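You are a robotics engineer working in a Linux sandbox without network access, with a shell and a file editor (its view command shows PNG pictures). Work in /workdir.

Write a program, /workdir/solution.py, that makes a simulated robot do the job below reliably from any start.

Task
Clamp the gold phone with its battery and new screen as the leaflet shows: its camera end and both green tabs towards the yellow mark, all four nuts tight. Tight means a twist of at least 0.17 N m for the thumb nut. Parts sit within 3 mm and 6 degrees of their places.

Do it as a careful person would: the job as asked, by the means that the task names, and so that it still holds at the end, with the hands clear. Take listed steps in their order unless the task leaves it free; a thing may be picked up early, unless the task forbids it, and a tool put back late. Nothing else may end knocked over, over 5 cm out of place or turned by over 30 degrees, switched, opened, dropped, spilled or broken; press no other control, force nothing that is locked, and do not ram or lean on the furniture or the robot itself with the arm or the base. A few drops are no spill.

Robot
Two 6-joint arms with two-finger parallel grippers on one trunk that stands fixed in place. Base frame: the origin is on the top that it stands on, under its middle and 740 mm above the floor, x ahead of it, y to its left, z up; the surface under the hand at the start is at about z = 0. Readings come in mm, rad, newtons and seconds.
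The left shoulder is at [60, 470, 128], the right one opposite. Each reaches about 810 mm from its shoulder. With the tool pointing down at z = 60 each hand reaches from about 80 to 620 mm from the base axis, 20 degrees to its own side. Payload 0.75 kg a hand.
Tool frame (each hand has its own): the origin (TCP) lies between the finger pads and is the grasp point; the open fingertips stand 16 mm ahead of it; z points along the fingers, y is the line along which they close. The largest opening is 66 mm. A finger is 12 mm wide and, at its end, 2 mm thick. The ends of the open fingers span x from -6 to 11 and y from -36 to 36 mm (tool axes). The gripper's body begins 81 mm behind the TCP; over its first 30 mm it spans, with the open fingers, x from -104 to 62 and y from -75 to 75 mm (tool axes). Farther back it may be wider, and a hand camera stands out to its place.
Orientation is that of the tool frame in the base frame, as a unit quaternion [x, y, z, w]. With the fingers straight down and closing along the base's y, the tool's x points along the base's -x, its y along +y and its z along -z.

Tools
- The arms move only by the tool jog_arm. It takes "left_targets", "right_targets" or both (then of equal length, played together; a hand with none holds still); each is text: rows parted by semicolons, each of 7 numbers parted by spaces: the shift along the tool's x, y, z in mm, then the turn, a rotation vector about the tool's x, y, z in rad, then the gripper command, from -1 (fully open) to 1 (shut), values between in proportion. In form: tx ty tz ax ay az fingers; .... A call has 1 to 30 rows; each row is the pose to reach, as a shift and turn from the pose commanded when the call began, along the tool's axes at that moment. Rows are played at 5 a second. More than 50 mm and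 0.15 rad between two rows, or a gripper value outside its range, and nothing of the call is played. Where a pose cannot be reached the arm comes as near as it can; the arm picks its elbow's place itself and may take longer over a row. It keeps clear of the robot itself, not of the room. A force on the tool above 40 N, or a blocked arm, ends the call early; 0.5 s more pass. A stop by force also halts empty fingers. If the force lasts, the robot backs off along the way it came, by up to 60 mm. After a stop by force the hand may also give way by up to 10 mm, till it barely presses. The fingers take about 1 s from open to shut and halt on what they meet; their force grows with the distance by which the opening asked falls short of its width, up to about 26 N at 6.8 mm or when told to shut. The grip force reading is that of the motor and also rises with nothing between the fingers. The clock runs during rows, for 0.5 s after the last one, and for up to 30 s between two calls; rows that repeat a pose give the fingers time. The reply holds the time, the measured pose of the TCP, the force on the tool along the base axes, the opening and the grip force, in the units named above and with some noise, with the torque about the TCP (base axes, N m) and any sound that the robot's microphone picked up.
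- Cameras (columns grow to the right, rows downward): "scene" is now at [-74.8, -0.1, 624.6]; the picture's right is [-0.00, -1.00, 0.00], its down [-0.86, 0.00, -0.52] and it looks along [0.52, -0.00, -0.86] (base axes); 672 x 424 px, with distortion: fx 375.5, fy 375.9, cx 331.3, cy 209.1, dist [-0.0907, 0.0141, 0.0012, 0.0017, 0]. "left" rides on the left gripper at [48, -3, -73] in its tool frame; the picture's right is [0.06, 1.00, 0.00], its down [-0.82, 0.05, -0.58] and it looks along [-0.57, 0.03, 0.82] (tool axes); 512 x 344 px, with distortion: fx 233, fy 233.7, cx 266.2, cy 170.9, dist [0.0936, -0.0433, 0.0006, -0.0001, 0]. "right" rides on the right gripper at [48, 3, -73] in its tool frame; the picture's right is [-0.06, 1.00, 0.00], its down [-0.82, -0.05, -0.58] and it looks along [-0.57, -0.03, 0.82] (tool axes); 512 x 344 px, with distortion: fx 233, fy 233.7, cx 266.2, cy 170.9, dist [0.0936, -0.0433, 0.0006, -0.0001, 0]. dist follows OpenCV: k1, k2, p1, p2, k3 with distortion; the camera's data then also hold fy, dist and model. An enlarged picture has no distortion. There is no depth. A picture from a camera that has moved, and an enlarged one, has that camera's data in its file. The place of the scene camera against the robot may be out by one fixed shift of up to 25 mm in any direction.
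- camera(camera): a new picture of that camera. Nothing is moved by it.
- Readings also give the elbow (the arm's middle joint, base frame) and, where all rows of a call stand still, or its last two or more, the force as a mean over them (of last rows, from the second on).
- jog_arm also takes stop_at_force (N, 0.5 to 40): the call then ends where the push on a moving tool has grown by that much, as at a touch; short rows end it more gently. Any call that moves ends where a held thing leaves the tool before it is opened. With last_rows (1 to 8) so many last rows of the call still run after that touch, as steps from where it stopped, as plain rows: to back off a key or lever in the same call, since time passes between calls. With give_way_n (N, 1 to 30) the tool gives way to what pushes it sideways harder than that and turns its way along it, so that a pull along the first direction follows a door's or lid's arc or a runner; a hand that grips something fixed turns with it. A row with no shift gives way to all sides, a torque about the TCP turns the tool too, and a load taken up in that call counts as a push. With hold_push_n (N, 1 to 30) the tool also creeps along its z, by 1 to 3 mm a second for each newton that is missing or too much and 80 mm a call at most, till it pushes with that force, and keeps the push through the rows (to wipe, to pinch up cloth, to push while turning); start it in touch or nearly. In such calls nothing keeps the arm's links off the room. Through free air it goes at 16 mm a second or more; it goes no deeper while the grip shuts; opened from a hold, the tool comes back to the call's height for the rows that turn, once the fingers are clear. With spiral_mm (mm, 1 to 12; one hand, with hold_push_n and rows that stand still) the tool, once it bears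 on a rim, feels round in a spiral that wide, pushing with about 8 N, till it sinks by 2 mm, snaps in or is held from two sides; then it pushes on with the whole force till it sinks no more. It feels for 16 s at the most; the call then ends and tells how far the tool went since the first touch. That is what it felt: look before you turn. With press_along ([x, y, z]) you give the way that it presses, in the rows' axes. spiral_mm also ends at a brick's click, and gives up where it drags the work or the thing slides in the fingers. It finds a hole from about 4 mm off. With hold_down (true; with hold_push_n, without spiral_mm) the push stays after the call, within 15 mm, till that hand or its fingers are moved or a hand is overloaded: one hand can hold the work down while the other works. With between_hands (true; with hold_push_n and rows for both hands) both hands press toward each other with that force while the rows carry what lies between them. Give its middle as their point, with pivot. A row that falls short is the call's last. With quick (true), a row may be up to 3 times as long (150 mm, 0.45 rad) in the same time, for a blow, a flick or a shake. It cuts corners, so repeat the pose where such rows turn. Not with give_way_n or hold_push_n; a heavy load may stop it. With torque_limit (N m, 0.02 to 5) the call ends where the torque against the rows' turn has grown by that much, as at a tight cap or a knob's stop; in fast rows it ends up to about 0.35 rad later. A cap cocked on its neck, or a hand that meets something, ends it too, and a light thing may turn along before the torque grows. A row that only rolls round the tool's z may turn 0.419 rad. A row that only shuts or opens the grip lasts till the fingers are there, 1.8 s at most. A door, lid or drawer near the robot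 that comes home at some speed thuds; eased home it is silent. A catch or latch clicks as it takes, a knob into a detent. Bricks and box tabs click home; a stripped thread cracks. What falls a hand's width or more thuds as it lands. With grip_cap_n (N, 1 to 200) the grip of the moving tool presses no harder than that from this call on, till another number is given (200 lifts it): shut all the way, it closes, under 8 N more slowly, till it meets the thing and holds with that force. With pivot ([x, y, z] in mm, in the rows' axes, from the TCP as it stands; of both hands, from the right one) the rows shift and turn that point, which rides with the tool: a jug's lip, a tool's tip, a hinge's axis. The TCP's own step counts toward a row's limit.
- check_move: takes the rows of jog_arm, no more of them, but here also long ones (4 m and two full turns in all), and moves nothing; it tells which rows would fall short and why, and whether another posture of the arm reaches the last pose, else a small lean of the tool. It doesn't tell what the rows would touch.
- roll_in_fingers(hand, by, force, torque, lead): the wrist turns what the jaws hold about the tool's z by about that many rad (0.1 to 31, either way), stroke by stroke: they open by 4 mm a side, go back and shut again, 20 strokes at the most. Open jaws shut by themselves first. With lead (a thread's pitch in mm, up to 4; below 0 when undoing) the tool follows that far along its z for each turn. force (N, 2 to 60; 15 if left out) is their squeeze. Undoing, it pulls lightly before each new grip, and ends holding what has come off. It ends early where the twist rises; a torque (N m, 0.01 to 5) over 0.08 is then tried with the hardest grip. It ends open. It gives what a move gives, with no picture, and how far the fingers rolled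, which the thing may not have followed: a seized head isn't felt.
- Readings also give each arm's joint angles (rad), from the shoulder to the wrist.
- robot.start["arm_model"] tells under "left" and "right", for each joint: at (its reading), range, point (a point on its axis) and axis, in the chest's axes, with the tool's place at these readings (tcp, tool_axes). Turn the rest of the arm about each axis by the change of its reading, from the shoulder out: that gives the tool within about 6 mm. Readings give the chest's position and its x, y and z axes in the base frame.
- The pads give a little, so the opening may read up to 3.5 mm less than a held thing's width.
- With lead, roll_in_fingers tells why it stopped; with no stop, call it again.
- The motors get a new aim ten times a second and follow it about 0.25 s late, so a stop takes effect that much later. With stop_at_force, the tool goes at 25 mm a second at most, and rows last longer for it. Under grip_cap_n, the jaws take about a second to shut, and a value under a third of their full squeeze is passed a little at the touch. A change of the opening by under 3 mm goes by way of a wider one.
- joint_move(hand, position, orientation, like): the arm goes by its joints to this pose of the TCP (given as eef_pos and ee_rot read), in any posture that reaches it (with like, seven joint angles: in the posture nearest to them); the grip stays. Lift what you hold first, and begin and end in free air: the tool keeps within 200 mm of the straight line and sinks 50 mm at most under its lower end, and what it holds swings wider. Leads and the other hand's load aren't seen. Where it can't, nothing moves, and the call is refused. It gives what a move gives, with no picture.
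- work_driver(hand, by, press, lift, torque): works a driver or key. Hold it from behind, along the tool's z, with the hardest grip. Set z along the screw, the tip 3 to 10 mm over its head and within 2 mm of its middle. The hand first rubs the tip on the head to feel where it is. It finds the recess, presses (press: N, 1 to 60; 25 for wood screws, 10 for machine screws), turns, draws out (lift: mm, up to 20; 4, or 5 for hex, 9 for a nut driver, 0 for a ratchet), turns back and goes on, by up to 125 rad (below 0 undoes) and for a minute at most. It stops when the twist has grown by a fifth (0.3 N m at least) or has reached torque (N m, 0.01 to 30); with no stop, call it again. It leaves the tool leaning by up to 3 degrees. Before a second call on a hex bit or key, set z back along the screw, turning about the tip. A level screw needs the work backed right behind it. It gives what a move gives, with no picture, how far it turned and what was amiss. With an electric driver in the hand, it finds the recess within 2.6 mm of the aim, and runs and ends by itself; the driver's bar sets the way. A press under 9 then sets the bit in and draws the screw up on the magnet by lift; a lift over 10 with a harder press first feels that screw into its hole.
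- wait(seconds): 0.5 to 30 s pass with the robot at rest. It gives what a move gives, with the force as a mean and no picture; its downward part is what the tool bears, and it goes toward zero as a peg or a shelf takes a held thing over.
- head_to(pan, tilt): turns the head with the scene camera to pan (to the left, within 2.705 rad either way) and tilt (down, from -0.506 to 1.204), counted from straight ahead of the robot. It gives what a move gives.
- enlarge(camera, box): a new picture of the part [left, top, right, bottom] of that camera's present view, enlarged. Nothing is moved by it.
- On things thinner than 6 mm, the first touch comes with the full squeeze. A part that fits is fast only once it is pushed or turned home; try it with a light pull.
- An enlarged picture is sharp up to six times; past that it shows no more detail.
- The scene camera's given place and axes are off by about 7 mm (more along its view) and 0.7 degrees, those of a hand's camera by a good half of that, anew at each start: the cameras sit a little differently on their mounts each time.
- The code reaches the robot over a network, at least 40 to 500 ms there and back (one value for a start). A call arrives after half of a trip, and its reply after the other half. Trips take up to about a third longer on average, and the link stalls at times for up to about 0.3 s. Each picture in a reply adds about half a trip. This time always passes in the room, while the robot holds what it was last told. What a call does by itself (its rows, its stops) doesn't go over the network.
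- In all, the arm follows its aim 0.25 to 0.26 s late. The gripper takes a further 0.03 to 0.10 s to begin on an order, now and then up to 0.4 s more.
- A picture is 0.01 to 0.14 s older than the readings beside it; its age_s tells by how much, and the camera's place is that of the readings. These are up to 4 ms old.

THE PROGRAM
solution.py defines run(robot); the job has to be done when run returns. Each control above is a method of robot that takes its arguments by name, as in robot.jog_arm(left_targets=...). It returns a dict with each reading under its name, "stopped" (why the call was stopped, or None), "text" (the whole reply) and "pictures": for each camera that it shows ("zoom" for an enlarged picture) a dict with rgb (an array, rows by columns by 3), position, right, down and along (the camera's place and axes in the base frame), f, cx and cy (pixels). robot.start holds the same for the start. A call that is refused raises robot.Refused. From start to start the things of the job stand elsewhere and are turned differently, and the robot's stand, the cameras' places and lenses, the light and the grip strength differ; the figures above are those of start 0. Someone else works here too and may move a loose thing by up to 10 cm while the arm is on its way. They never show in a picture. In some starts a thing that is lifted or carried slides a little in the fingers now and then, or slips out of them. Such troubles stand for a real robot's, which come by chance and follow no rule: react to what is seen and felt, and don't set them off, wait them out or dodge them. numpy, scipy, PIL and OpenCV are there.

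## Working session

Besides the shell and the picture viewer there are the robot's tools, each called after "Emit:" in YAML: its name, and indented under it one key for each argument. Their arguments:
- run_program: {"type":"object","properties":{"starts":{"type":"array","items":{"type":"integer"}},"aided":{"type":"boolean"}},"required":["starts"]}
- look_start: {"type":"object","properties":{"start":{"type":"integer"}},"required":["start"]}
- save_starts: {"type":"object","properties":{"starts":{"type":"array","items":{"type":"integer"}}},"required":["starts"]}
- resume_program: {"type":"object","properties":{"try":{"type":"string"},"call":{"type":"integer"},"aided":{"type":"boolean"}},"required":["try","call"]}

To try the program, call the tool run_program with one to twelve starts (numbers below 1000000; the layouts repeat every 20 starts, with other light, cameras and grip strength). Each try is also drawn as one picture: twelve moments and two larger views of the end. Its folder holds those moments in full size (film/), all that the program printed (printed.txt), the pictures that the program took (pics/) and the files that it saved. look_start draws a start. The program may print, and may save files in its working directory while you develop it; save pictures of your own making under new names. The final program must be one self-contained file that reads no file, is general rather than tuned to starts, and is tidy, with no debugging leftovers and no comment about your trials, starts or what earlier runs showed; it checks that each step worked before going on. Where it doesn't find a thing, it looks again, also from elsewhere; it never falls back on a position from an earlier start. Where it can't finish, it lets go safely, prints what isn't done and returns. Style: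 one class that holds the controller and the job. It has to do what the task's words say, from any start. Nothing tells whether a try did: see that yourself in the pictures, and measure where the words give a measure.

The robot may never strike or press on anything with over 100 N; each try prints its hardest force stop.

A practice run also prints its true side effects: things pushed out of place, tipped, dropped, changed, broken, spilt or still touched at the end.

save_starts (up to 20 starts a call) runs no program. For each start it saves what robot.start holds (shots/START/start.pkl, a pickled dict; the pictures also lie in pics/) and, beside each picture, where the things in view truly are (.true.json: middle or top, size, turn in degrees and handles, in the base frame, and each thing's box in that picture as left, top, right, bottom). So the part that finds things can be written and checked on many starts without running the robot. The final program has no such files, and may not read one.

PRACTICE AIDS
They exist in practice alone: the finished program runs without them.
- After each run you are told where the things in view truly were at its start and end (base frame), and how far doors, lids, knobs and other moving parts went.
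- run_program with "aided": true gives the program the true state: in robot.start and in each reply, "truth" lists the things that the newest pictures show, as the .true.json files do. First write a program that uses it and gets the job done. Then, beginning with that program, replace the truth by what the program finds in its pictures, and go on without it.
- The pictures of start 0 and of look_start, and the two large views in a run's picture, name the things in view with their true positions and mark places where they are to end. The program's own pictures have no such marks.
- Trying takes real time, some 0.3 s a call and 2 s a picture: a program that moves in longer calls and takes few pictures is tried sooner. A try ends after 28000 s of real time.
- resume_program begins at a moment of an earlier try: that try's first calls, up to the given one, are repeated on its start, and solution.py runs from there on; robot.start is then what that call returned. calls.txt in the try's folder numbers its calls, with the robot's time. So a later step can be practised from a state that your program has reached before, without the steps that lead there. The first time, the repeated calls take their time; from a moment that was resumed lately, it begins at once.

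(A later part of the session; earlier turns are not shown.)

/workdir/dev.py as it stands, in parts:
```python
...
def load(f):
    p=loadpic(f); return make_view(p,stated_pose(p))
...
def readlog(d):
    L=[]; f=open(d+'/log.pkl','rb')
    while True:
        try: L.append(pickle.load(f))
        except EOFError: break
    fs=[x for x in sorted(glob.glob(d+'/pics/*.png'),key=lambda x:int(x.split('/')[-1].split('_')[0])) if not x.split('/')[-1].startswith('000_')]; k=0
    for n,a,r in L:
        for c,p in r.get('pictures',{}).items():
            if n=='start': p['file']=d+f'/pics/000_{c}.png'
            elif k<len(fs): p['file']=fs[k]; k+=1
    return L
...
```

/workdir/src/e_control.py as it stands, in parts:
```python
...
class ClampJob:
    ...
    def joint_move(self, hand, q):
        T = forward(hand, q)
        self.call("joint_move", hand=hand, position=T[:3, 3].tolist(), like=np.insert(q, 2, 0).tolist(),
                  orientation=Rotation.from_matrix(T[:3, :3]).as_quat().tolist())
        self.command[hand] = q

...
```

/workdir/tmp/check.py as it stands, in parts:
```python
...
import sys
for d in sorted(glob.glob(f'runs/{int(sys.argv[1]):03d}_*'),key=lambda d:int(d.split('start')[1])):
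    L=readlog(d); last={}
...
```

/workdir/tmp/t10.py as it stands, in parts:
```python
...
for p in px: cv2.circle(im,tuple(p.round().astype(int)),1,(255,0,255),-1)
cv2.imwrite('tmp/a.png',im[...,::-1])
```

Emit:
run_program:
  starts: [108,109,110,111,112,113,114,115,116,117,118,119]

```text
start 108: the program ran to its end; ended at 1662 s after 766 calls; force stops 0; side effects: none; picture: runs/031_start108/film.png
truly, at the start (base frame, mm): corner stop middle [211.0, -3.0, 14.0], turned -98.0 degrees; corner stop middle [140.0, -61.0, 14.0], turned -49.0 degrees; corner stop middle [198.0, -282.0, 14.0], turned -79.0 degrees; corner stop middle [497.0, -85.0, 22.0], turned 71.0 degrees; silicone mat middle [277.0, 361.0, 19.0], turned -90.0 degrees; blue battery middle [372.0, 206.0, 18.0], turned -90.0 degrees; gold phone body middle [277.0, 206.0, 20.0], turned -90.0 degrees; new screen middle [467.0, 206.0, 18.0], turned -90.0 degrees; foam pad middle [372.0, 361.0, 20.0], turned -90.0 degrees; pressure plate middle [514.0, 373.0, 25.0], turned 29.0 degrees; cross bar middle [246.0, -448.0, 5.0], turned 146.0 degrees; cross bar middle [516.0, -294.0, 13.0], turned -102.0 degrees; buffer ring middle [319.0, -269.0, 13.0], turned 146.0 degrees; buffer ring middle [194.0, 90.0, 5.0], turned -115.0 degrees; buffer ring middle [221.0, -116.0, 9.0], turned -153.0 degrees; buffer ring middle [375.0, -197.0, 13.0], turned 106.0 degrees
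truly, at the end (base frame, mm): corner stop middle [400.0, 62.0, 34.0], turned 0.0 degrees; corner stop middle [400.0, -60.0, 34.0], turned -90.0 degrees; corner stop middle [344.0, -60.0, 34.0], turned 180.0 degrees; corner stop middle [344.0, 62.0, 34.0], turned 90.0 degrees; silicone mat middle [372.0, 1.0, 22.0], turned -90.0 degrees; gold phone body middle [372.0, 0.0, 29.0], turned -90.0 degrees; foam pad middle [372.0, 2.0, 40.0], turned -90.0 degrees; pressure plate middle [372.0, 1.0, 58.0], turned -90.0 degrees; cross bar middle [371.0, -29.0, 58.0], turned -1.0 degrees; cross bar middle [372.0, 31.0, 58.0], turned -180.0 degrees; buffer ring middle [320.0, -29.0, 68.0], turned 178.0 degrees; buffer ring middle [424.0, 31.0, 68.0], turned -82.0 degrees; buffer ring middle [321.0, 31.0, 68.0], turned 53.0 degrees; buffer ring middle [423.0, -29.0, 68.0], turned 113.0 degrees; thumb nut middle [320.0, -29.0, 79.0], turned 121.0 degrees; thumb nut middle [424.0, -29.0, 79.0], turned -125.0 degrees
The phone is clamped and all four nuts are tight.

start 109: the program ran to its end; ended at 1898 s after 828 calls; force stops 0; side effects: none; picture: runs/031_start109/film.png
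truly, at the start (base frame, mm): corner stop middle [488.0, 2.0, 22.0], turned -137.0 degrees; corner stop middle [536.0, -382.0, 14.0], turned 65.0 degrees; corner stop middle [233.0, -23.0, 22.0], turned 69.0 degrees; corner stop middle [150.0, -9.0, 14.0], turned 172.0 degrees; silicone mat middle [277.0, 411.0, 19.0], turned -90.0 degrees; blue battery middle [372.0, 256.0, 18.0], turned -90.0 degrees; gold phone body middle [277.0, 256.0, 20.0], turned -90.0 degrees; new screen middle [467.0, 256.0, 18.0], turned -90.0 degrees; foam pad middle [372.0, 411.0, 20.0], turned -90.0 degrees; pressure plate middle [494.0, 400.0, 28.0], turned 16.0 degrees; cross bar middle [266.0, -372.0, 10.0], turned -91.0 degrees; cross bar middle [622.0, -254.0, 5.0], turned 131.0 degrees; buffer ring middle [480.0, -47.0, 13.0], turned 88.0 degrees; buffer ring middle [255.0, 122.0, 13.0], turned 60.0 degrees; buffer ring middle [219.0, -303.0, 9.0], turned 82.0 degrees; buffer ring middle [120.0, -144.0, 5.0], turned 71.0 degrees
truly, at the end (base frame, mm): corner stop middle [344.0, 113.0, 34.0], turned 90.0 degrees; corner stop middle [401.0, 112.0, 34.0], turned 0.0 degrees; corner stop middle [400.0, -10.0, 34.0], turned -90.0 degrees; corner stop middle [344.0, -10.0, 34.0], turned 179.0 degrees; silicone mat middle [372.0, 52.0, 22.0], turned -90.0 degrees; new screen middle [372.0, 51.0, 34.0], turned -90.0 degrees; foam pad middle [372.0, 51.0, 40.0], turned -90.0 degrees; pressure plate middle [371.0, 51.0, 58.0], turned -90.0 degrees; cross bar middle [371.0, 21.0, 58.0], turned 0.0 degrees; cross bar middle [372.0, 81.0, 58.0], turned 0.0 degrees; buffer ring middle [321.0, 82.0, 68.0], turned 103.0 degrees; buffer ring middle [424.0, 20.0, 68.0], turned 114.0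 degrees; thumb nut middle [320.0, 81.0, 79.0], turned 9.0 degrees; thumb nut middle [424.0, 21.0, 79.0], turned 136.0 degrees; thumb nut middle [424.0, 81.0, 79.0], turned 154.0 degrees; thumb nut middle [320.0, 21.0, 79.0], turned 8.0 degrees
Trying again: the corner stop is not where it was.
The phone is clamped and all four nuts are tight.

start 110: the program ran to its end; ended at 1914 s after 781 calls; force stops 0; side effects: none; picture: runs/031_start110/film.png
truly, at the start (base frame, mm): corner stop middle [240.0, -49.0, 22.0], turned -140.0 degrees; corner stop middle [428.0, -326.0, 22.0], turned 33.0 degrees; corner stop middle [119.0, -317.0, 14.0], turned -119.0 degrees; corner stop middle [477.0, -392.0, 14.0], turned -52.0 degrees; silicone mat middle [277.0, 411.0, 19.0], turned -90.0 degrees; blue battery middle [372.0, 256.0, 18.0], turned -90.0 degrees; gold phone body middle [277.0, 256.0, 20.0], turned -90.0 degrees; new screen middle [467.0, 256.0, 18.0], turned -90.0 degrees; foam pad middle [372.0, 411.0, 20.0], turned -90.0 degrees; pressure plate middle [552.0, 392.0, 19.0], turned 23.0 degrees; cross bar middle [442.0, -194.0, 13.0], turned -90.0 degrees; cross bar middle [540.0, -235.0, 11.0], turned -174.0 degrees; buffer ring middle [325.0, -221.0, 13.0], turned 142.0 degrees; buffer ring middle [186.0, -167.0, 5.0], turned 144.0 degrees; buffer ring middle [219.0, -363.0, 5.0], turned -55.0 degrees; buffer ring middle [337.0, -123.0, 13.0], turned 137.0 degrees
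truly, at the end (base frame, mm): corner stop middle [344.0, -10.0, 34.0], turned 180.0 degrees; corner stop middle [400.0, -10.0, 34.0], turned -90.0 degrees; corner stop middle [344.0, 112.0, 34.0], turned 90.0 degrees; corner stop middle [401.0, 112.0, 34.0], turned 0.0 degrees; gold phone body middle [372.0, 50.0, 29.0], turned -90.0 degrees; foam pad middle [372.0, 50.0, 40.0], turned -90.0 degrees; pressure plate middle [373.0, 51.0, 58.0], turned -90.0 degrees; cross bar middle [372.0, 82.0, 58.0], turned 0.0 degrees; cross bar middle [373.0, 21.0, 58.0], turned 180.0 degrees; buffer ring middle [320.0, 81.0, 68.0], turned -178.0 degrees; buffer ring middle [425.0, 81.0, 68.0], turned -175.0 degrees; buffer ring middle [424.0, 21.0, 68.0], turned 136.0 degrees; thumb nut middle [320.0, 21.0, 79.0], turned 93.0 degrees; thumb nut middle [424.0, 21.0, 79.0], turned -94.0 degrees; thumb nut middle [320.0, 81.0, 79.0], turned -35.0 degrees; thumb nut middle [424.0, 81.0, 79.0], turned -6.0 degrees
The phone is clamped and all four nuts are tight.

start 111: the program ran to its end; ended at 1894 s after 831 calls; force stops 0; side effects: none; picture: runs/031_start111/film.png
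truly, at the start (base frame, mm): corner stop middle [190.0, 172.0, 14.0], turned -65.0 degrees; corner stop middle [365.0, -317.0, 22.0], turned 27.0 degrees; corner stop middle [489.0, -121.0, 22.0], turned -53.0 degrees; corner stop middle [66.0, -251.0, 14.0], turned -3.0 degrees; silicone mat middle [277.0, 411.0, 19.0], turned -90.0 degrees; blue battery middle [372.0, 256.0, 18.0], turned -90.0 degrees; gold phone body middle [277.0, 256.0, 20.0], turned -90.0 degrees; new screen middle [467.0, 256.0, 18.0], turned -90.0 degrees; foam pad middle [372.0, 411.0, 20.0], turned -90.0 degrees; pressure plate middle [550.0, 403.0, 19.0], turned 27.0 degrees; cross bar middle [442.0, -194.0, 13.0], turned -90.0 degrees; cross bar middle [501.0, -251.0, 13.0], turned -100.0 degrees; buffer ring middle [312.0, -377.0, 5.0], turned 130.0 degrees; buffer ring middle [312.0, -208.0, 13.0], turned 39.0 degrees; buffer ring middle [607.0, -196.0, 5.0], turned 32.0 degrees; buffer ring middle [94.0, -13.0, 5.0], turned -68.0 degrees
truly, at the end (base frame, mm): corner stop middle [400.0, 113.0, 34.0], turned 1.0 degrees; corner stop middle [344.0, -10.0, 34.0], turned 180.0 degrees; corner stop middle [344.0, 113.0, 34.0], turned 90.0 degrees; corner stop middle [400.0, -9.0, 34.0], turned -90.0 degrees; silicone mat middle [372.0, 52.0, 22.0], turned -90.0 degrees; gold phone body middle [372.0, 51.0, 29.0], turned -90.0 degrees; new screen middle [372.0, 52.0, 34.0], turned -90.0 degrees; foam pad middle [372.0, 52.0, 40.0], turned -90.0 degrees; pressure plate middle [373.0, 51.0, 58.0], turned -90.0 degrees; cross bar middle [371.0, 82.0, 58.0], turned 0.0 degrees; cross bar middle [372.0, 23.0, 58.0], turned -180.0 degrees; buffer ring middle [424.0, 82.0, 68.0],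 turned 103.0 degrees; buffer ring middle [320.0, 81.0, 68.0], turned 71.0 degrees; buffer ring middle [424.0, 22.0, 68.0], turned -18.0 degrees; thumb nut middle [424.0, 82.0, 79.0], turned -17.0 degrees; thumb nut middle [424.0, 22.0, 79.0], turned 135.0 degrees
Trying again: the buffer ring has turned too far in the fingers.
The phone is clamped and all four nuts are tight.

start 112: the program ran to its end; ended at 1882 s after 820 calls; force stops 0; side effects: none; picture: runs/031_start112/film.png
truly, at the start (base frame, mm): corner stop middle [344.0, -272.0, 22.0], turned 1.0 degrees; corner stop middle [217.0, -367.0, 13.0], turned -101.0 degrees; corner stop middle [312.0, -215.0, 22.0], turned 25.0 degrees; corner stop middle [233.0, -252.0, 22.0], turned 148.0 degrees; silicone mat middle [277.0, 411.0, 19.0], turned -90.0 degrees; blue battery middle [372.0, 256.0, 18.0], turned -90.0 degrees; gold phone body middle [277.0, 256.0, 20.0], turned -90.0 degrees; new screen middle [467.0, 256.0, 18.0], turned -90.0 degrees; foam pad middle [372.0, 411.0, 20.0], turned -90.0 degrees; pressure plate middle [518.0, 484.0, 23.0], turned 74.0 degrees; cross bar middle [442.0, -194.0, 13.0], turned -90.0 degrees; cross bar middle [482.0, -302.0, 13.0], turned -158.0 degrees; buffer ring middle [462.0, -81.0, 13.0], turned -95.0 degrees; buffer ring middle [576.0, -238.0, 5.0], turned 156.0 degrees; buffer ring middle [240.0, -389.0, 5.0], turned -52.0 degrees; buffer ring middle [301.0, -327.0, 13.0], turned 94.0 degrees
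truly, at the end (base frame, mm): corner stop middle [400.0, 113.0, 34.0], turned 0.0 degrees; corner stop middle [344.0, 113.0, 34.0], turned 90.0 degrees; corner stop middle [400.0, -10.0, 34.0], turned -90.0 degrees; corner stop middle [344.0, -10.0, 34.0], turned 180.0 degrees; silicone mat middle [372.0, 52.0, 22.0], turned -90.0 degrees; gold phone body middle [372.0, 51.0, 29.0], turned -90.0 degrees; foam pad middle [372.0, 51.0, 40.0], turned -90.0 degrees; pressure plate middle [372.0, 52.0, 58.0], turned 90.0 degrees; cross bar middle [372.0, 82.0, 58.0], turned 0.0 degrees; cross bar middle [372.0, 21.0, 58.0], turned 0.0 degrees; buffer ring middle [424.0, 22.0, 68.0], turned -97.0 degrees; buffer ring middle [424.0, 82.0, 68.0], turned 125.0 degrees; buffer ring middle [319.0, 81.0, 68.0], turned -5.0 degrees; buffer ring middle [320.0, 22.0, 68.0], turned 6.0 degrees; thumb nut middle [424.0, 21.0, 79.0], turned -105.0 degrees; thumb nut middle [424.0, 81.0, 79.0], turned -153.0 degrees
The phone is clamped and all four nuts are tight.

start 113: the program ran to its end; ended at 1722 s after 802 calls; force stops 0; side effects: none; picture: runs/031_start113/film.png
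truly, at the start (base frame, mm): corner stop middle [473.0, -77.0, 22.0], turned 176.0 degrees; corner stop middle [369.0, -224.0, 22.0], turned -169.0 degrees; corner stop middle [295.0, -99.0, 22.0], turned 76.0 degrees; corner stop middle [77.0, -253.0, 14.0], turned 51.0 degrees; silicone mat middle [277.0, 411.0, 19.0], turned -90.0 degrees; blue battery middle [372.0, 256.0, 18.0], turned -90.0 degrees; gold phone body middle [277.0, 256.0, 20.0], turned -90.0 degrees; new screen middle [467.0, 256.0, 18.0], turned -90.0 degrees; foam pad middle [372.0, 411.0, 20.0], turned -90.0 degrees; pressure plate middle [502.0, 464.0, 26.0], turned -164.0 degrees; cross bar middle [262.0, -356.0, 11.0], turned -112.0 degrees; cross bar middle [492.0, -194.0, 13.0], turned -90.0 degrees; buffer ring middle [190.0, 91.0, 5.0], turned -93.0 degrees; buffer ring middle [562.0, -229.0, 5.0], turned -69.0 degrees; buffer ring middle [147.0, -163.0, 5.0], turned -133.0 degrees; buffer ring middle [472.0, -323.0, 13.0], turned -108.0 degrees
truly, at the end (base frame, mm): corner stop middle [401.0, 112.0, 34.0], turned 0.0 degrees; corner stop middle [344.0, -10.0, 34.0], turned 179.0 degrees; corner stop middle [401.0, -10.0, 34.0], turned -90.0 degrees; corner stop middle [344.0, 112.0, 34.0], turned 90.0 degrees; silicone mat middle [373.0, 51.0, 22.0], turned -90.0 degrees; gold phone body middle [373.0, 50.0, 29.0], turned -90.0 degrees; new screen middle [372.0, 51.0, 34.0], turned -90.0 degrees; foam pad middle [373.0, 50.0, 40.0], turned -90.0 degrees; pressure plate middle [372.0, 52.0, 58.0], turned 90.0 degrees; cross bar middle [373.0, 20.0, 58.0], turned 0.0 degrees; cross bar middle [373.0, 82.0, 58.0], turned -180.0 degrees; buffer ring middle [320.0, 20.0,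 68.0], turned -80.0 degrees; buffer ring middle [425.0, 82.0, 68.0], turned -67.0 degrees; buffer ring middle [321.0, 81.0, 68.0], turned 37.0 degrees; thumb nut middle [320.0, 81.0, 79.0], turned 54.0 degrees; thumb nut middle [424.0, 81.0, 79.0], turned -45.0 degrees
Trying again: the cross bar does not sit as it should.
The phone is clamped and all four nuts are tight.

start 114: the program ran to its end; ended at 1641 s after 773 calls; force stops 0; side effects: none; picture: runs/031_start114/film.png
truly, at the start (base frame, mm): corner stop middle [128.0, -93.0, 14.0], turned -22.0 degrees; corner stop middle [501.0, -248.0, 22.0], turned 75.0 degrees; corner stop middle [430.0, -441.0, 14.0], turned -113.0 degrees; corner stop middle [444.0, -156.0, 22.0], turned -91.0 degrees; silicone mat middle [277.0, 361.0, 19.0], turned -90.0 degrees; blue battery middle [372.0, 206.0, 18.0], turned -90.0 degrees; gold phone body middle [277.0, 206.0, 20.0], turned -90.0 degrees; new screen middle [467.0, 206.0, 18.0], turned -90.0 degrees; foam pad middle [372.0, 361.0, 20.0], turned -90.0 degrees; pressure plate middle [489.0, 420.0, 27.0], turned 41.0 degrees; cross bar middle [442.0, -320.0, 13.0], turned -90.0 degrees; cross bar middle [319.0, -387.0, 13.0], turned -173.0 degrees; buffer ring middle [567.0, -286.0, 5.0], turned 145.0 degrees; buffer ring middle [219.0, -274.0, 9.0], turned -28.0 degrees; buffer ring middle [606.0, -259.0, 5.0], turned -176.0 degrees; buffer ring middle [378.0, -462.0, 5.0], turned 109.0 degrees
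truly, at the end (base frame, mm): corner stop middle [400.0, 63.0, 34.0], turned 0.0 degrees; corner stop middle [344.0, -59.0, 34.0], turned -179.0 degrees; corner stop middle [344.0, 63.0, 34.0], turned 90.0 degrees; corner stop middle [400.0, -59.0, 34.0], turned -90.0 degrees; silicone mat middle [372.0, 1.0, 22.0], turned -90.0 degrees; gold phone body middle [373.0, 2.0, 29.0], turned -90.0 degrees; new screen middle [372.0, 1.0, 34.0], turned -90.0 degrees; foam pad middle [372.0, 2.0, 40.0], turned -90.0 degrees; pressure plate middle [372.0, 2.0, 58.0], turned -90.0 degrees; cross bar middle [372.0, 33.0, 58.0], turned 0.0 degrees; cross bar middle [371.0, -29.0, 58.0], turned 0.0 degrees; buffer ring middle [424.0, -28.0, 68.0], turned 69.0 degrees; thumb nut middle [320.0, 32.0, 79.0], turned 177.0 degrees; thumb nut middle [424.0, -28.0, 79.0], turned -66.0 degrees; thumb nut middle [320.0, -28.0, 79.0], turned 73.0 degrees; thumb nut middle [424.0, 32.0, 79.0], turned -38.0 degrees
Trying again: the thumb nut is not where it was.
The phone is clamped and all four nuts are tight.

start 115: the program ran to its end; ended at 1667 s after 782 calls; force stops 0; side effects: none; picture: runs/031_start115/film.png
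truly, at the start (base frame, mm): corner stop middle [346.0, -122.0, 22.0], turned 134.0 degrees; corner stop middle [188.0, -4.0, 14.0], turned 103.0 degrees; corner stop middle [557.0, -280.0, 14.0], turned 112.0 degrees; corner stop middle [496.0, -426.0, 14.0], turned 60.0 degrees; silicone mat middle [277.0, 411.0, 19.0], turned -90.0 degrees; blue battery middle [372.0, 256.0, 18.0], turned -90.0 degrees; gold phone body middle [277.0, 256.0, 20.0], turned -90.0 degrees; new screen middle [467.0, 256.0, 18.0], turned -90.0 degrees; foam pad middle [372.0, 411.0, 20.0], turned -90.0 degrees; pressure plate middle [544.0, 374.0, 22.0], turned 13.0 degrees; cross bar middle [465.0, -233.0, 13.0], turned -47.0 degrees; cross bar middle [440.0, -332.0, 13.0], turned 6.0 degrees; buffer ring middle [255.0, -20.0, 13.0], turned 148.0 degrees; buffer ring middle [433.0, -145.0, 13.0], turned -139.0 degrees; buffer ring middle [477.0, -68.0, 13.0], turned -117.0 degrees; buffer ring middle [341.0, -332.0, 13.0], turned -32.0 degrees
truly, at the end (base frame, mm): corner stop middle [343.0, -9.0, 34.0], turned 180.0 degrees; corner stop middle [400.0, -9.0, 34.0], turned -90.0 degrees; corner stop middle [400.0, 113.0, 34.0], turned 0.0 degrees; corner stop middle [343.0, 113.0, 34.0], turned 90.0 degrees; silicone mat middle [371.0, 53.0, 22.0], turned -90.0 degrees; gold phone body middle [371.0, 53.0, 29.0], turned -90.0 degrees; new screen middle [371.0, 52.0, 34.0], turned -90.0 degrees; foam pad middle [372.0, 51.0, 40.0], turned -90.0 degrees; pressure plate middle [372.0, 51.0, 58.0], turned -90.0 degrees; cross bar middle [372.0, 82.0, 58.0], turned 180.0 degrees; cross bar middle [372.0, 23.0, 58.0], turned 180.0 degrees; buffer ring middle [320.0, 22.0, 68.0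], turned 147.0 degrees; buffer ring middle [424.0, 83.0, 68.0], turned -80.0 degrees; buffer ring middle [320.0, 82.0, 68.0], turned 37.0 degrees; thumb nut middle [319.0, 82.0, 79.0], turned -146.0 degrees; thumb nut middle [423.0, 82.0, 79.0], turned -31.0 degrees
The phone is clamped and all four nuts are tight.

start 116: the program ran to its end; ended at 1793 s after 799 calls; force stops 0; side effects: none; picture: runs/031_start116/film.png
truly, at the start (base frame, mm): corner stop middle [488.0, 50.0, 22.0], turned -145.0 degrees; corner stop middle [463.0, -288.0, 22.0], turned 174.0 degrees; corner stop middle [185.0, -217.0, 14.0], turned 158.0 degrees; corner stop middle [598.0, -222.0, 14.0], turned 67.0 degrees; silicone mat middle [277.0, 411.0, 19.0], turned -90.0 degrees; blue battery middle [372.0, 256.0, 18.0], turned -90.0 degrees; gold phone body middle [277.0, 256.0, 20.0], turned -90.0 degrees; new screen middle [466.0, 255.0, 18.0], turned -86.0 degrees; foam pad middle [372.0, 411.0, 20.0], turned -90.0 degrees; pressure plate middle [555.0, 321.0, 19.0], turned -177.0 degrees; cross bar middle [331.0, -156.0, 13.0], turned -96.0 degrees; cross bar middle [433.0, -168.0, 13.0], turned -167.0 degrees; buffer ring middle [107.0, -281.0, 5.0], turned -41.0 degrees; buffer ring middle [546.0, -198.0, 5.0], turned 51.0 degrees; buffer ring middle [194.0, -365.0, 5.0], turned 113.0 degrees; buffer ring middle [337.0, -336.0, 13.0], turned -54.0 degrees
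truly, at the end (base frame, mm): corner stop middle [401.0, 112.0, 34.0], turned 0.0 degrees; corner stop middle [401.0, -10.0, 34.0], turned -90.0 degrees; corner stop middle [344.0, -10.0, 34.0], turned -179.0 degrees; corner stop middle [345.0, 112.0, 34.0], turned 89.0 degrees; silicone mat middle [373.0, 51.0, 22.0], turned -90.0 degrees; gold phone body middle [372.0, 51.0, 29.0], turned -90.0 degrees; foam pad middle [372.0, 51.0, 40.0], turned -90.0 degrees; pressure plate middle [372.0, 51.0, 58.0], turned -90.0 degrees; cross bar middle [373.0, 81.0, 58.0], turned 180.0 degrees; cross bar middle [373.0, 22.0, 58.0], turned 180.0 degrees; buffer ring middle [424.0, 20.0, 68.0], turned 178.0 degrees; buffer ring middle [425.0, 81.0, 68.0], turned 37.0 degrees; buffer ring middle [321.0, 81.0, 68.0], turned -60.0 degrees; thumb nut middle [321.0, 21.0, 79.0], turned -30.0 degrees; thumb nut middle [321.0, 81.0, 79.0], turned -50.0 degrees; thumb nut middle [425.0, 81.0, 79.0], turned -151.0 degrees
Trying again: the fingers do not meet the thumb nut as they should.
The phone is clamped and all four nuts are tight.

start 117: the program ran to its end; ended at 1544 s after 746 calls; force stops 0; side effects: none; picture: runs/031_start117/film.png
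truly, at the start (base frame, mm): corner stop middle [136.0, 192.0, 14.0], turned 107.0 degrees; corner stop middle [349.0, -164.0, 22.0], turned 58.0 degrees; corner stop middle [77.0, -48.0, 14.0], turned 149.0 degrees; corner stop middle [226.0, -161.0, 22.0], turned 81.0 degrees; silicone mat middle [227.0, 411.0, 19.0], turned -90.0 degrees; blue battery middle [322.0, 256.0, 18.0], turned -90.0 degrees; gold phone body middle [227.0, 256.0, 20.0], turned -90.0 degrees; new screen middle [417.0, 256.0, 18.0], turned -90.0 degrees; foam pad middle [322.0, 411.0, 20.0], turned -90.0 degrees; pressure plate middle [463.0, 419.0, 25.0], turned -16.0 degrees; cross bar middle [386.0, -367.0, 11.0], turned 94.0 degrees; cross bar middle [408.0, -135.0, 13.0], turned 82.0 degrees; buffer ring middle [278.0, -213.0, 13.0], turned 31.0 degrees; buffer ring middle [224.0, 17.0, 13.0], turned 101.0 degrees; buffer ring middle [348.0, -329.0, 13.0], turned 179.0 degrees; buffer ring middle [238.0, -87.0, 13.0], turned 129.0 degrees
truly, at the end (base frame, mm): corner stop middle [350.0, 112.0, 34.0], turned 0.0 degrees; corner stop middle [350.0, -10.0, 34.0], turned -90.0 degrees; corner stop middle [294.0, 112.0, 34.0], turned 90.0 degrees; corner stop middle [294.0, -10.0, 34.0], turned 180.0 degrees; silicone mat middle [321.0, 52.0, 22.0], turned -90.0 degrees; gold phone body middle [322.0, 51.0, 29.0], turned -90.0 degrees; new screen middle [322.0, 51.0, 34.0], turned -90.0 degrees; foam pad middle [322.0, 51.0, 40.0], turned -91.0 degrees; pressure plate middle [322.0, 50.0, 58.0], turned -90.0 degrees; cross bar middle [322.0, 81.0, 58.0], turned 180.0 degrees; cross bar middle [323.0, 22.0, 58.0], turned 180.0 degrees; buffer ring middle [374.0, 81.0, 68.0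], turned 87.0 degrees; buffer ring middle [375.0, 21.0, 68.0], turned -89.0 degrees; buffer ring middle [270.0, 82.0, 68.0], turned 174.0 degrees; buffer ring middle [271.0, 21.0, 68.0], turned 10.0 degrees; thumb nut middle [270.0, 21.0, 79.0], turned 81.0 degrees
The phone is clamped and all four nuts are tight.

start 118: the program ran to its end; ended at 1838 s after 835 calls; force stops 0; side effects: none; picture: runs/031_start118/film.png
truly, at the start (base frame, mm): corner stop middle [246.0, -212.0, 22.0], turned -128.0 degrees; corner stop middle [137.0, -231.0, 14.0], turned -26.0 degrees; corner stop middle [315.0, -89.0, 22.0], turned 160.0 degrees; corner stop middle [195.0, -196.0, 22.0], turned 9.0 degrees; silicone mat middle [227.0, 411.0, 19.0], turned -90.0 degrees; blue battery middle [322.0, 256.0, 18.0], turned -90.0 degrees; gold phone body middle [227.0, 256.0, 20.0], turned -90.0 degrees; new screen middle [417.0, 256.0, 18.0], turned -90.0 degrees; foam pad middle [322.0, 411.0, 20.0], turned -90.0 degrees; pressure plate middle [505.0, 395.0, 19.0], turned 21.0 degrees; cross bar middle [173.0, 44.0, 13.0], turned 27.0 degrees; cross bar middle [418.0, -251.0, 13.0], turned 98.0 degrees; buffer ring middle [217.0, -23.0, 13.0], turned -84.0 degrees; buffer ring middle [369.0, -144.0, 13.0], turned -1.0 degrees; buffer ring middle [338.0, -346.0, 9.0], turned -82.0 degrees; buffer ring middle [201.0, -347.0, 9.0], turned 35.0 degrees
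truly, at the end (base frame, mm): corner stop middle [294.0, 113.0, 34.0], turned 90.0 degrees; corner stop middle [351.0, -10.0, 34.0], turned -90.0 degrees; corner stop middle [294.0, -10.0, 34.0], turned 180.0 degrees; corner stop middle [351.0, 112.0, 34.0], turned 0.0 degrees; silicone mat middle [322.0, 52.0, 22.0], turned -90.0 degrees; gold phone body middle [323.0, 50.0, 29.0], turned -90.0 degrees; new screen middle [322.0, 51.0, 34.0], turned -91.0 degrees; foam pad middle [323.0, 51.0, 40.0], turned -90.0 degrees; pressure plate middle [322.0, 51.0, 58.0], turned -90.0 degrees; cross bar middle [322.0, 82.0, 58.0], turned 0.0 degrees; cross bar middle [322.0, 21.0, 58.0], turned -180.0 degrees; buffer ring middle [271.0, 21.0, 68.0], turned -91.0 degrees; buffer ring middle [374.0, 82.0, 68.0], turned 52.0 degrees; buffer ring middle [270.0, 81.0, 68.0], turned -80.0 degrees; thumb nut middle [270.0, 21.0, 79.0], turned 30.0 degrees; thumb nut middle [270.0, 81.0, 79.0], turned -79.0 degrees
Trying again: the corner stop is not where it was.
Trying again: the battery does not sit as it should.
Trying again: the cross bar is not where it was.
Trying again: the buffer ring is not where it was.
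The phone is clamped and all four nuts are tight.

start 119: the program ran to its end; ended at 1940 s after 831 calls; force stops 0; side effects: none; picture: runs/031_start119/film.png
truly, at the start (base frame, mm): corner stop middle [284.0, -288.0, 22.0], turned -92.0 degrees; corner stop middle [238.0, -6.0, 22.0], turned -64.0 degrees; corner stop middle [472.0, -81.0, 22.0], turned 91.0 degrees; corner stop middle [367.0, -362.0, 22.0], turned -64.0 degrees; silicone mat middle [277.0, 361.0, 19.0], turned -90.0 degrees; blue battery middle [372.0, 206.0, 18.0], turned -90.0 degrees; gold phone body middle [277.0, 206.0, 20.0], turned -90.0 degrees; new screen middle [467.0, 206.0, 18.0], turned -90.0 degrees; foam pad middle [372.0, 361.0, 20.0], turned -90.0 degrees; pressure plate middle [504.0, 349.0, 26.0], turned -7.0 degrees; cross bar middle [188.0, -94.0, 10.0], turned -169.0 degrees; cross bar middle [492.0, -244.0, 13.0], turned -90.0 degrees; buffer ring middle [389.0, -241.0, 13.0], turned 87.0 degrees; buffer ring middle [377.0, -164.0, 13.0], turned -35.0 degrees; buffer ring middle [173.0, -30.0, 5.0], turned -118.0 degrees; buffer ring middle [129.0, -211.0, 5.0], turned 88.0 degrees
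truly, at the end (base frame, mm): corner stop middle [344.0, -60.0, 34.0], turned 180.0 degrees; corner stop middle [400.0, -60.0, 34.0], turned -90.0 degrees; corner stop middle [344.0, 62.0, 34.0], turned 90.0 degrees; corner stop middle [400.0, 62.0, 34.0], turned 0.0 degrees; silicone mat middle [373.0, 0.0, 22.0], turned 90.0 degrees; gold phone body middle [373.0, 0.0, 29.0], turned -90.0 degrees; foam pad middle [372.0, 1.0, 40.0], turned 90.0 degrees; pressure plate middle [373.0, 0.0, 58.0], turned -90.0 degrees; cross bar middle [373.0, -29.0, 58.0], turned 0.0 degrees; cross bar middle [371.0, 30.0, 58.0], turned -180.0 degrees; buffer ring middle [423.0, 31.0, 68.0], turned 103.0 degrees; buffer ring middle [424.0, -30.0, 68.0], turned -34.0 degrees; buffer ring middle [320.0, -29.0, 68.0], turned -134.0 degrees; buffer ring middle [320.0, 31.0, 68.0], turned -52.0 degrees; thumb nut middle [424.0, 31.0, 79.0], turned -138.0 degrees; thumb nut middle [320.0, -29.0, 79.0], turned 124.0 degrees
Trying again: stopped in row 11 (left hand): the held thing left the tool; the commanded pose is now the measured one.
Trying again: the silicone mat is not where it was.
The phone is clamped and all four nuts are tight.
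```

```bash
cd /workdir; ls runs/031_start119 runs/031_start119/film | head -30; tail -12 runs/031_start119/calls.txt | cut -c1-220; ls runs/031_start119/pics | tail -3
```

```text
runs/031_start119:
calls.txt
film
film.png
pics
printed.txt
solution.py

runs/031_start119/film:
00_0s.png
01_54s.png
02_113s.png
03_181s.png
04_291s.png
05_458s.png
06_685s.png
07_848s.png
08_1044s.png
09_1287s.png
10_1595s.png
11_1940s.png
820 1919.5 s jog_arm
821 1920.8 s jog_arm
822 1922.1 s jog_arm
823 1923.6 s jog_arm
824 1925.0 s jog_arm
825 1926.4 s jog_arm
826 1927.9 s jog_arm
827 1929.4 s jog_arm
828 1931.1 s jog_arm
829 1933.5 s jog_arm
830 1938.8 s jog_arm
831 1939.8 s joint_move
859_zoom.png
880_zoom.json
880_zoom.png
```

View /workdir/runs/031_start119/film.png

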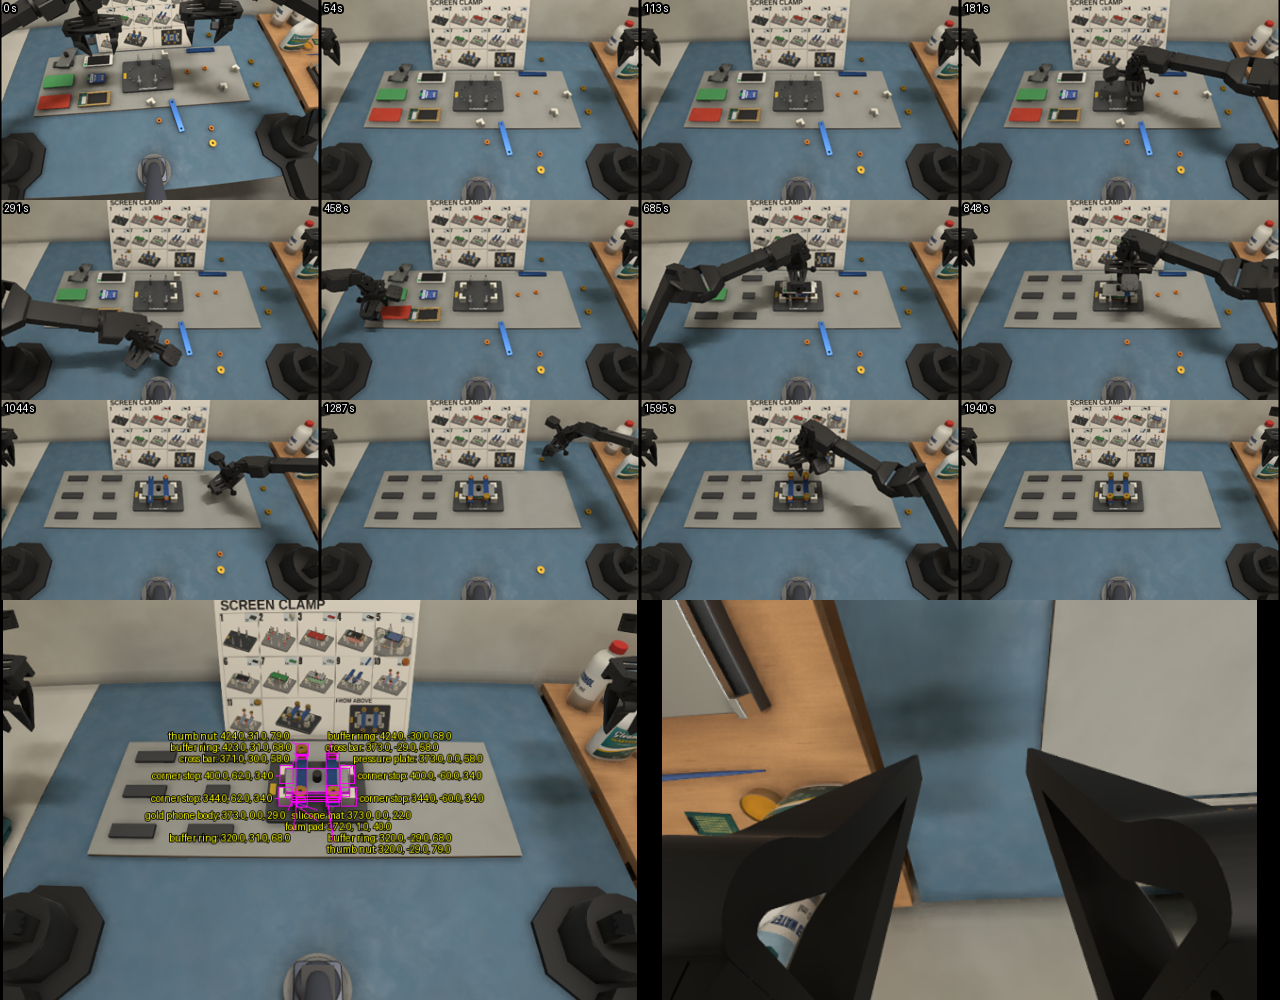

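```bash
cd /workdir && cat > tmp/ends.py <<'E'
import glob,cv2,sys,numpy as np
ims=[]
for d in sorted(glob.glob(f'runs/{int(sys.argv[1]):03d}_*')):
    im=cv2.imread(sorted(glob.glob(d+'/film/*.png'))[-1]); h,w=im.shape[:2]
    f=im.astype(int); m=((f[...,0]-f[...,2]>55)&(f[...,1]<f[...,0]-35)); m[:int(h*.3)]=0; m[int(h*.7):]=0; m[:,:int(w*.3)]=0; m[:,int(w*.7):]=0
    y,x=[int(np.median(a)) for a in np.nonzero(m)]
    c=cv2.resize(im[y-45:y+51,x-64:x+64],(320,240),interpolation=cv2.INTER_CUBIC); cv2.putText(c,d[-3:],(4,20),0,.7,(0,255,255),2); ims.append(c)
ims+=[ims[0]*0]*(-len(ims)%4)
cv2.imwrite('tmp/a.png',np.vstack([np.hstack(ims[k:k+4]) for k in range(0,len(ims),4)]))
E
python3 tmp/ends.py 31
```

```text
(no output)
```

View /workdir/tmp/a.png

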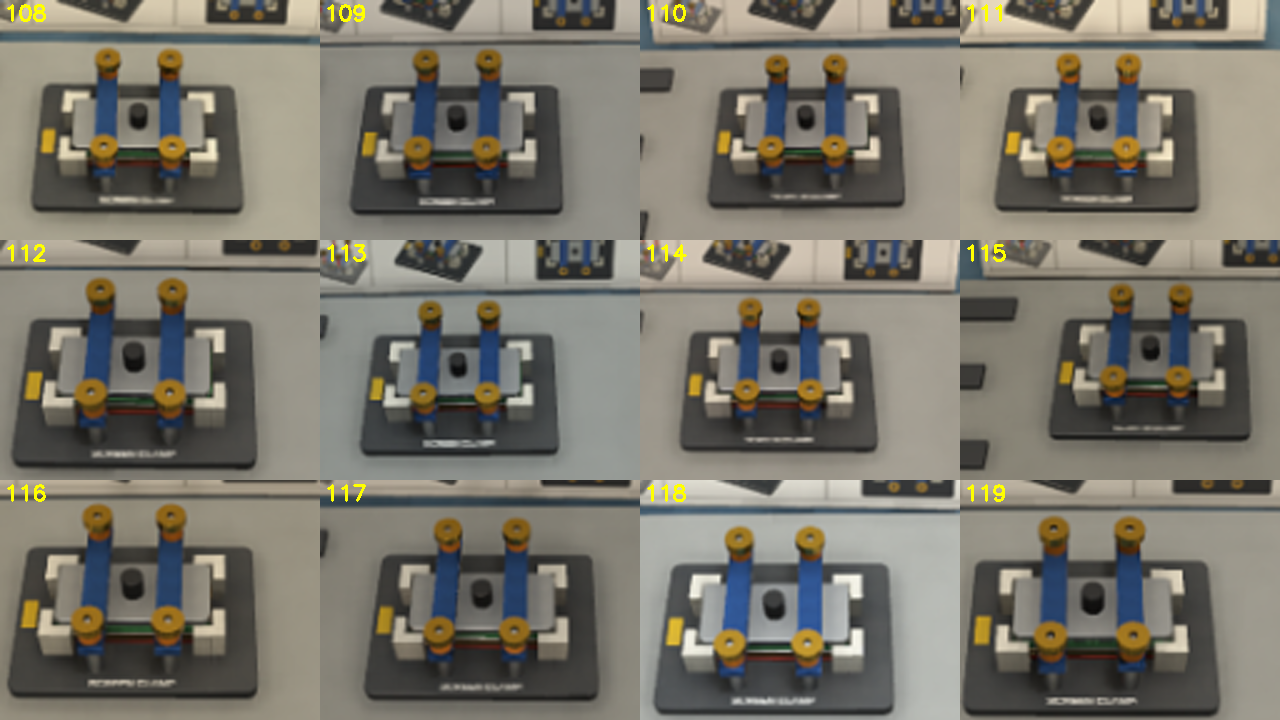

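```bash
cd /workdir && cat > tmp/tabs.py <<'E'
import glob,cv2,sys,json,numpy as np
# film frames and hand pictures: last zoom of the battery and of the screen over the clamp, turned so that +y (the yellow mark) is to the left
ims=[]
for d in sorted(glob.glob(f'runs/{int(sys.argv[1]):03d}_*')):
    P=[]
    for p in sorted(glob.glob(d+'/pics/*.png'),key=lambda p:int(p.split('/')[-1].split('_')[0])):
        k=int(p.split('/')[-1].split('_')[0])
        if not 170<k<430: continue
        im=cv2.imread(p); f=cv2.resize(im,(128,86)).astype(float)+8; b,g,r=f[...,0],f[...,1],f[...,2]
        P.append((p,im,((b>1.7*r)&(b>1.25*g)).mean(),((g>1.5*r)&(g>1.4*b)).mean()))
    foam=next(i for i,x in enumerate(P) if x[3]>0.13 and any(y[2]>0.08 for y in P[:i]))
    cam=lambda x:json.load(open(x[0][:-3]+'json'))
    near=lambda x:(lambda c:(np.array(c['position'])+np.array(c['along'])*(30-c['position'][2])/c['along'][2])[1]<150)(cam(x))
    over=[x for x in P[:foam] if near(x)]
    for x in ([y for y in over if y[2]>0.08][-1],over[-1]):
        c=cam(x); a=np.degrees(np.arctan2(c['down'][1],c['right'][1])); h,w=x[1].shape[:2]
        M=cv2.getRotationMatrix2D((w/2,h/2),a+180,215/h*.8); M[:,2]+=(107-w/2,100-h/2)
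        o=cv2.warpAffine(x[1],M,(214,200)); cv2.putText(o,d[-3:],(4,16),0,.55,(0,255,255),2); ims.append(o)
ims+=[ims[0]*0]*(-len(ims)%6)
cv2.imwrite('tmp/a.png',np.vstack([np.hstack(ims[k:k+6]) for k in range(0,len(ims),6)]))
E
python3 tmp/tabs.py 31
```

```text
Traceback (most recent call last):
  File "/workdir/tmp/tabs.py", line 11, in <module>
    foam=next(i for i,x in enumerate(P) if x[3]>0.13 and any(y[2]>0.08 for y in P[:i]))
StopIteration
```

View /workdir/tmp/a.png

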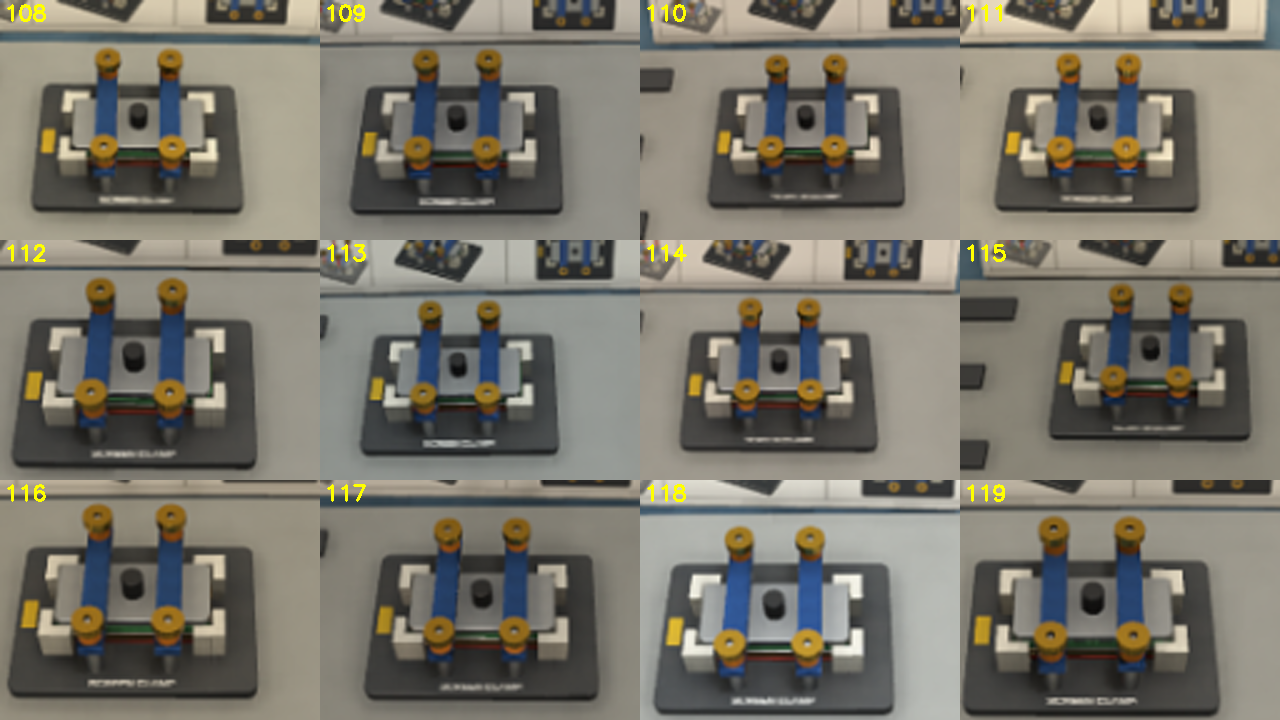

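```bash
cd /workdir && cat > tmp/tabs.py <<'E'
import glob,cv2,sys,json,numpy as np
ims=[]
for d in sorted(glob.glob(f'runs/{int(sys.argv[1]):03d}_*')):
    P=[]
    for p in sorted(glob.glob(d+'/pics/*.json'),key=lambda p:int(p.split('/')[-1].split('_')[0])):
        c=json.load(open(p))
        if 'position' not in c or c['position'][2]>330 or int(p.split('/')[-1].split('_')[0])<100: continue
        im=cv2.imread(p[:-4]+'png'); h,w=im.shape[:2]
        ray=np.array(c['along'])+np.array(c['right'])*(w/2-c['cx'])/c['f']+np.array(c['down'])*(h/2-c['cy'])/c['f']
        P.append((c,im,np.array(c['position'])+ray*(25-c['position'][2])/ray[2]))
    mid=P[-1][2]; cl=np.mean([x[2] for x in P[-4:]],0)
    visits=[i for i in range(1,len(P)) if P[i][2][1]-cl[1]>140 and P[i-1][2][1]-cl[1]<=140]
    def first(off): return next(i for i in visits if np.hypot(*(P[i][2]-cl)[:2]-off)<60)
    for off in ((95,205),(0,360)):
        c,im,_=P[first(off)-1]; a=np.degrees(np.arctan2(c['down'][1],c['right'][1])); h,w=im.shape[:2]
        M=cv2.getRotationMatrix2D((w/2,h/2),a+180,215/h*.8); M[:,2]+=(107-w/2,100-h/2)
        o=cv2.warpAffine(im,M,(214,200)); cv2.putText(o,d[-3:],(4,16),0,.55,(0,255,255),2); ims.append(o)
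ims+=[ims[0]*0]*(-len(ims)%6)
cv2.imwrite('tmp/a.png',np.vstack([np.hstack(ims[k:k+6]) for k in range(0,len(ims),6)]))
E
python3 tmp/tabs.py 31 && echo ok
```

```text
ok
```

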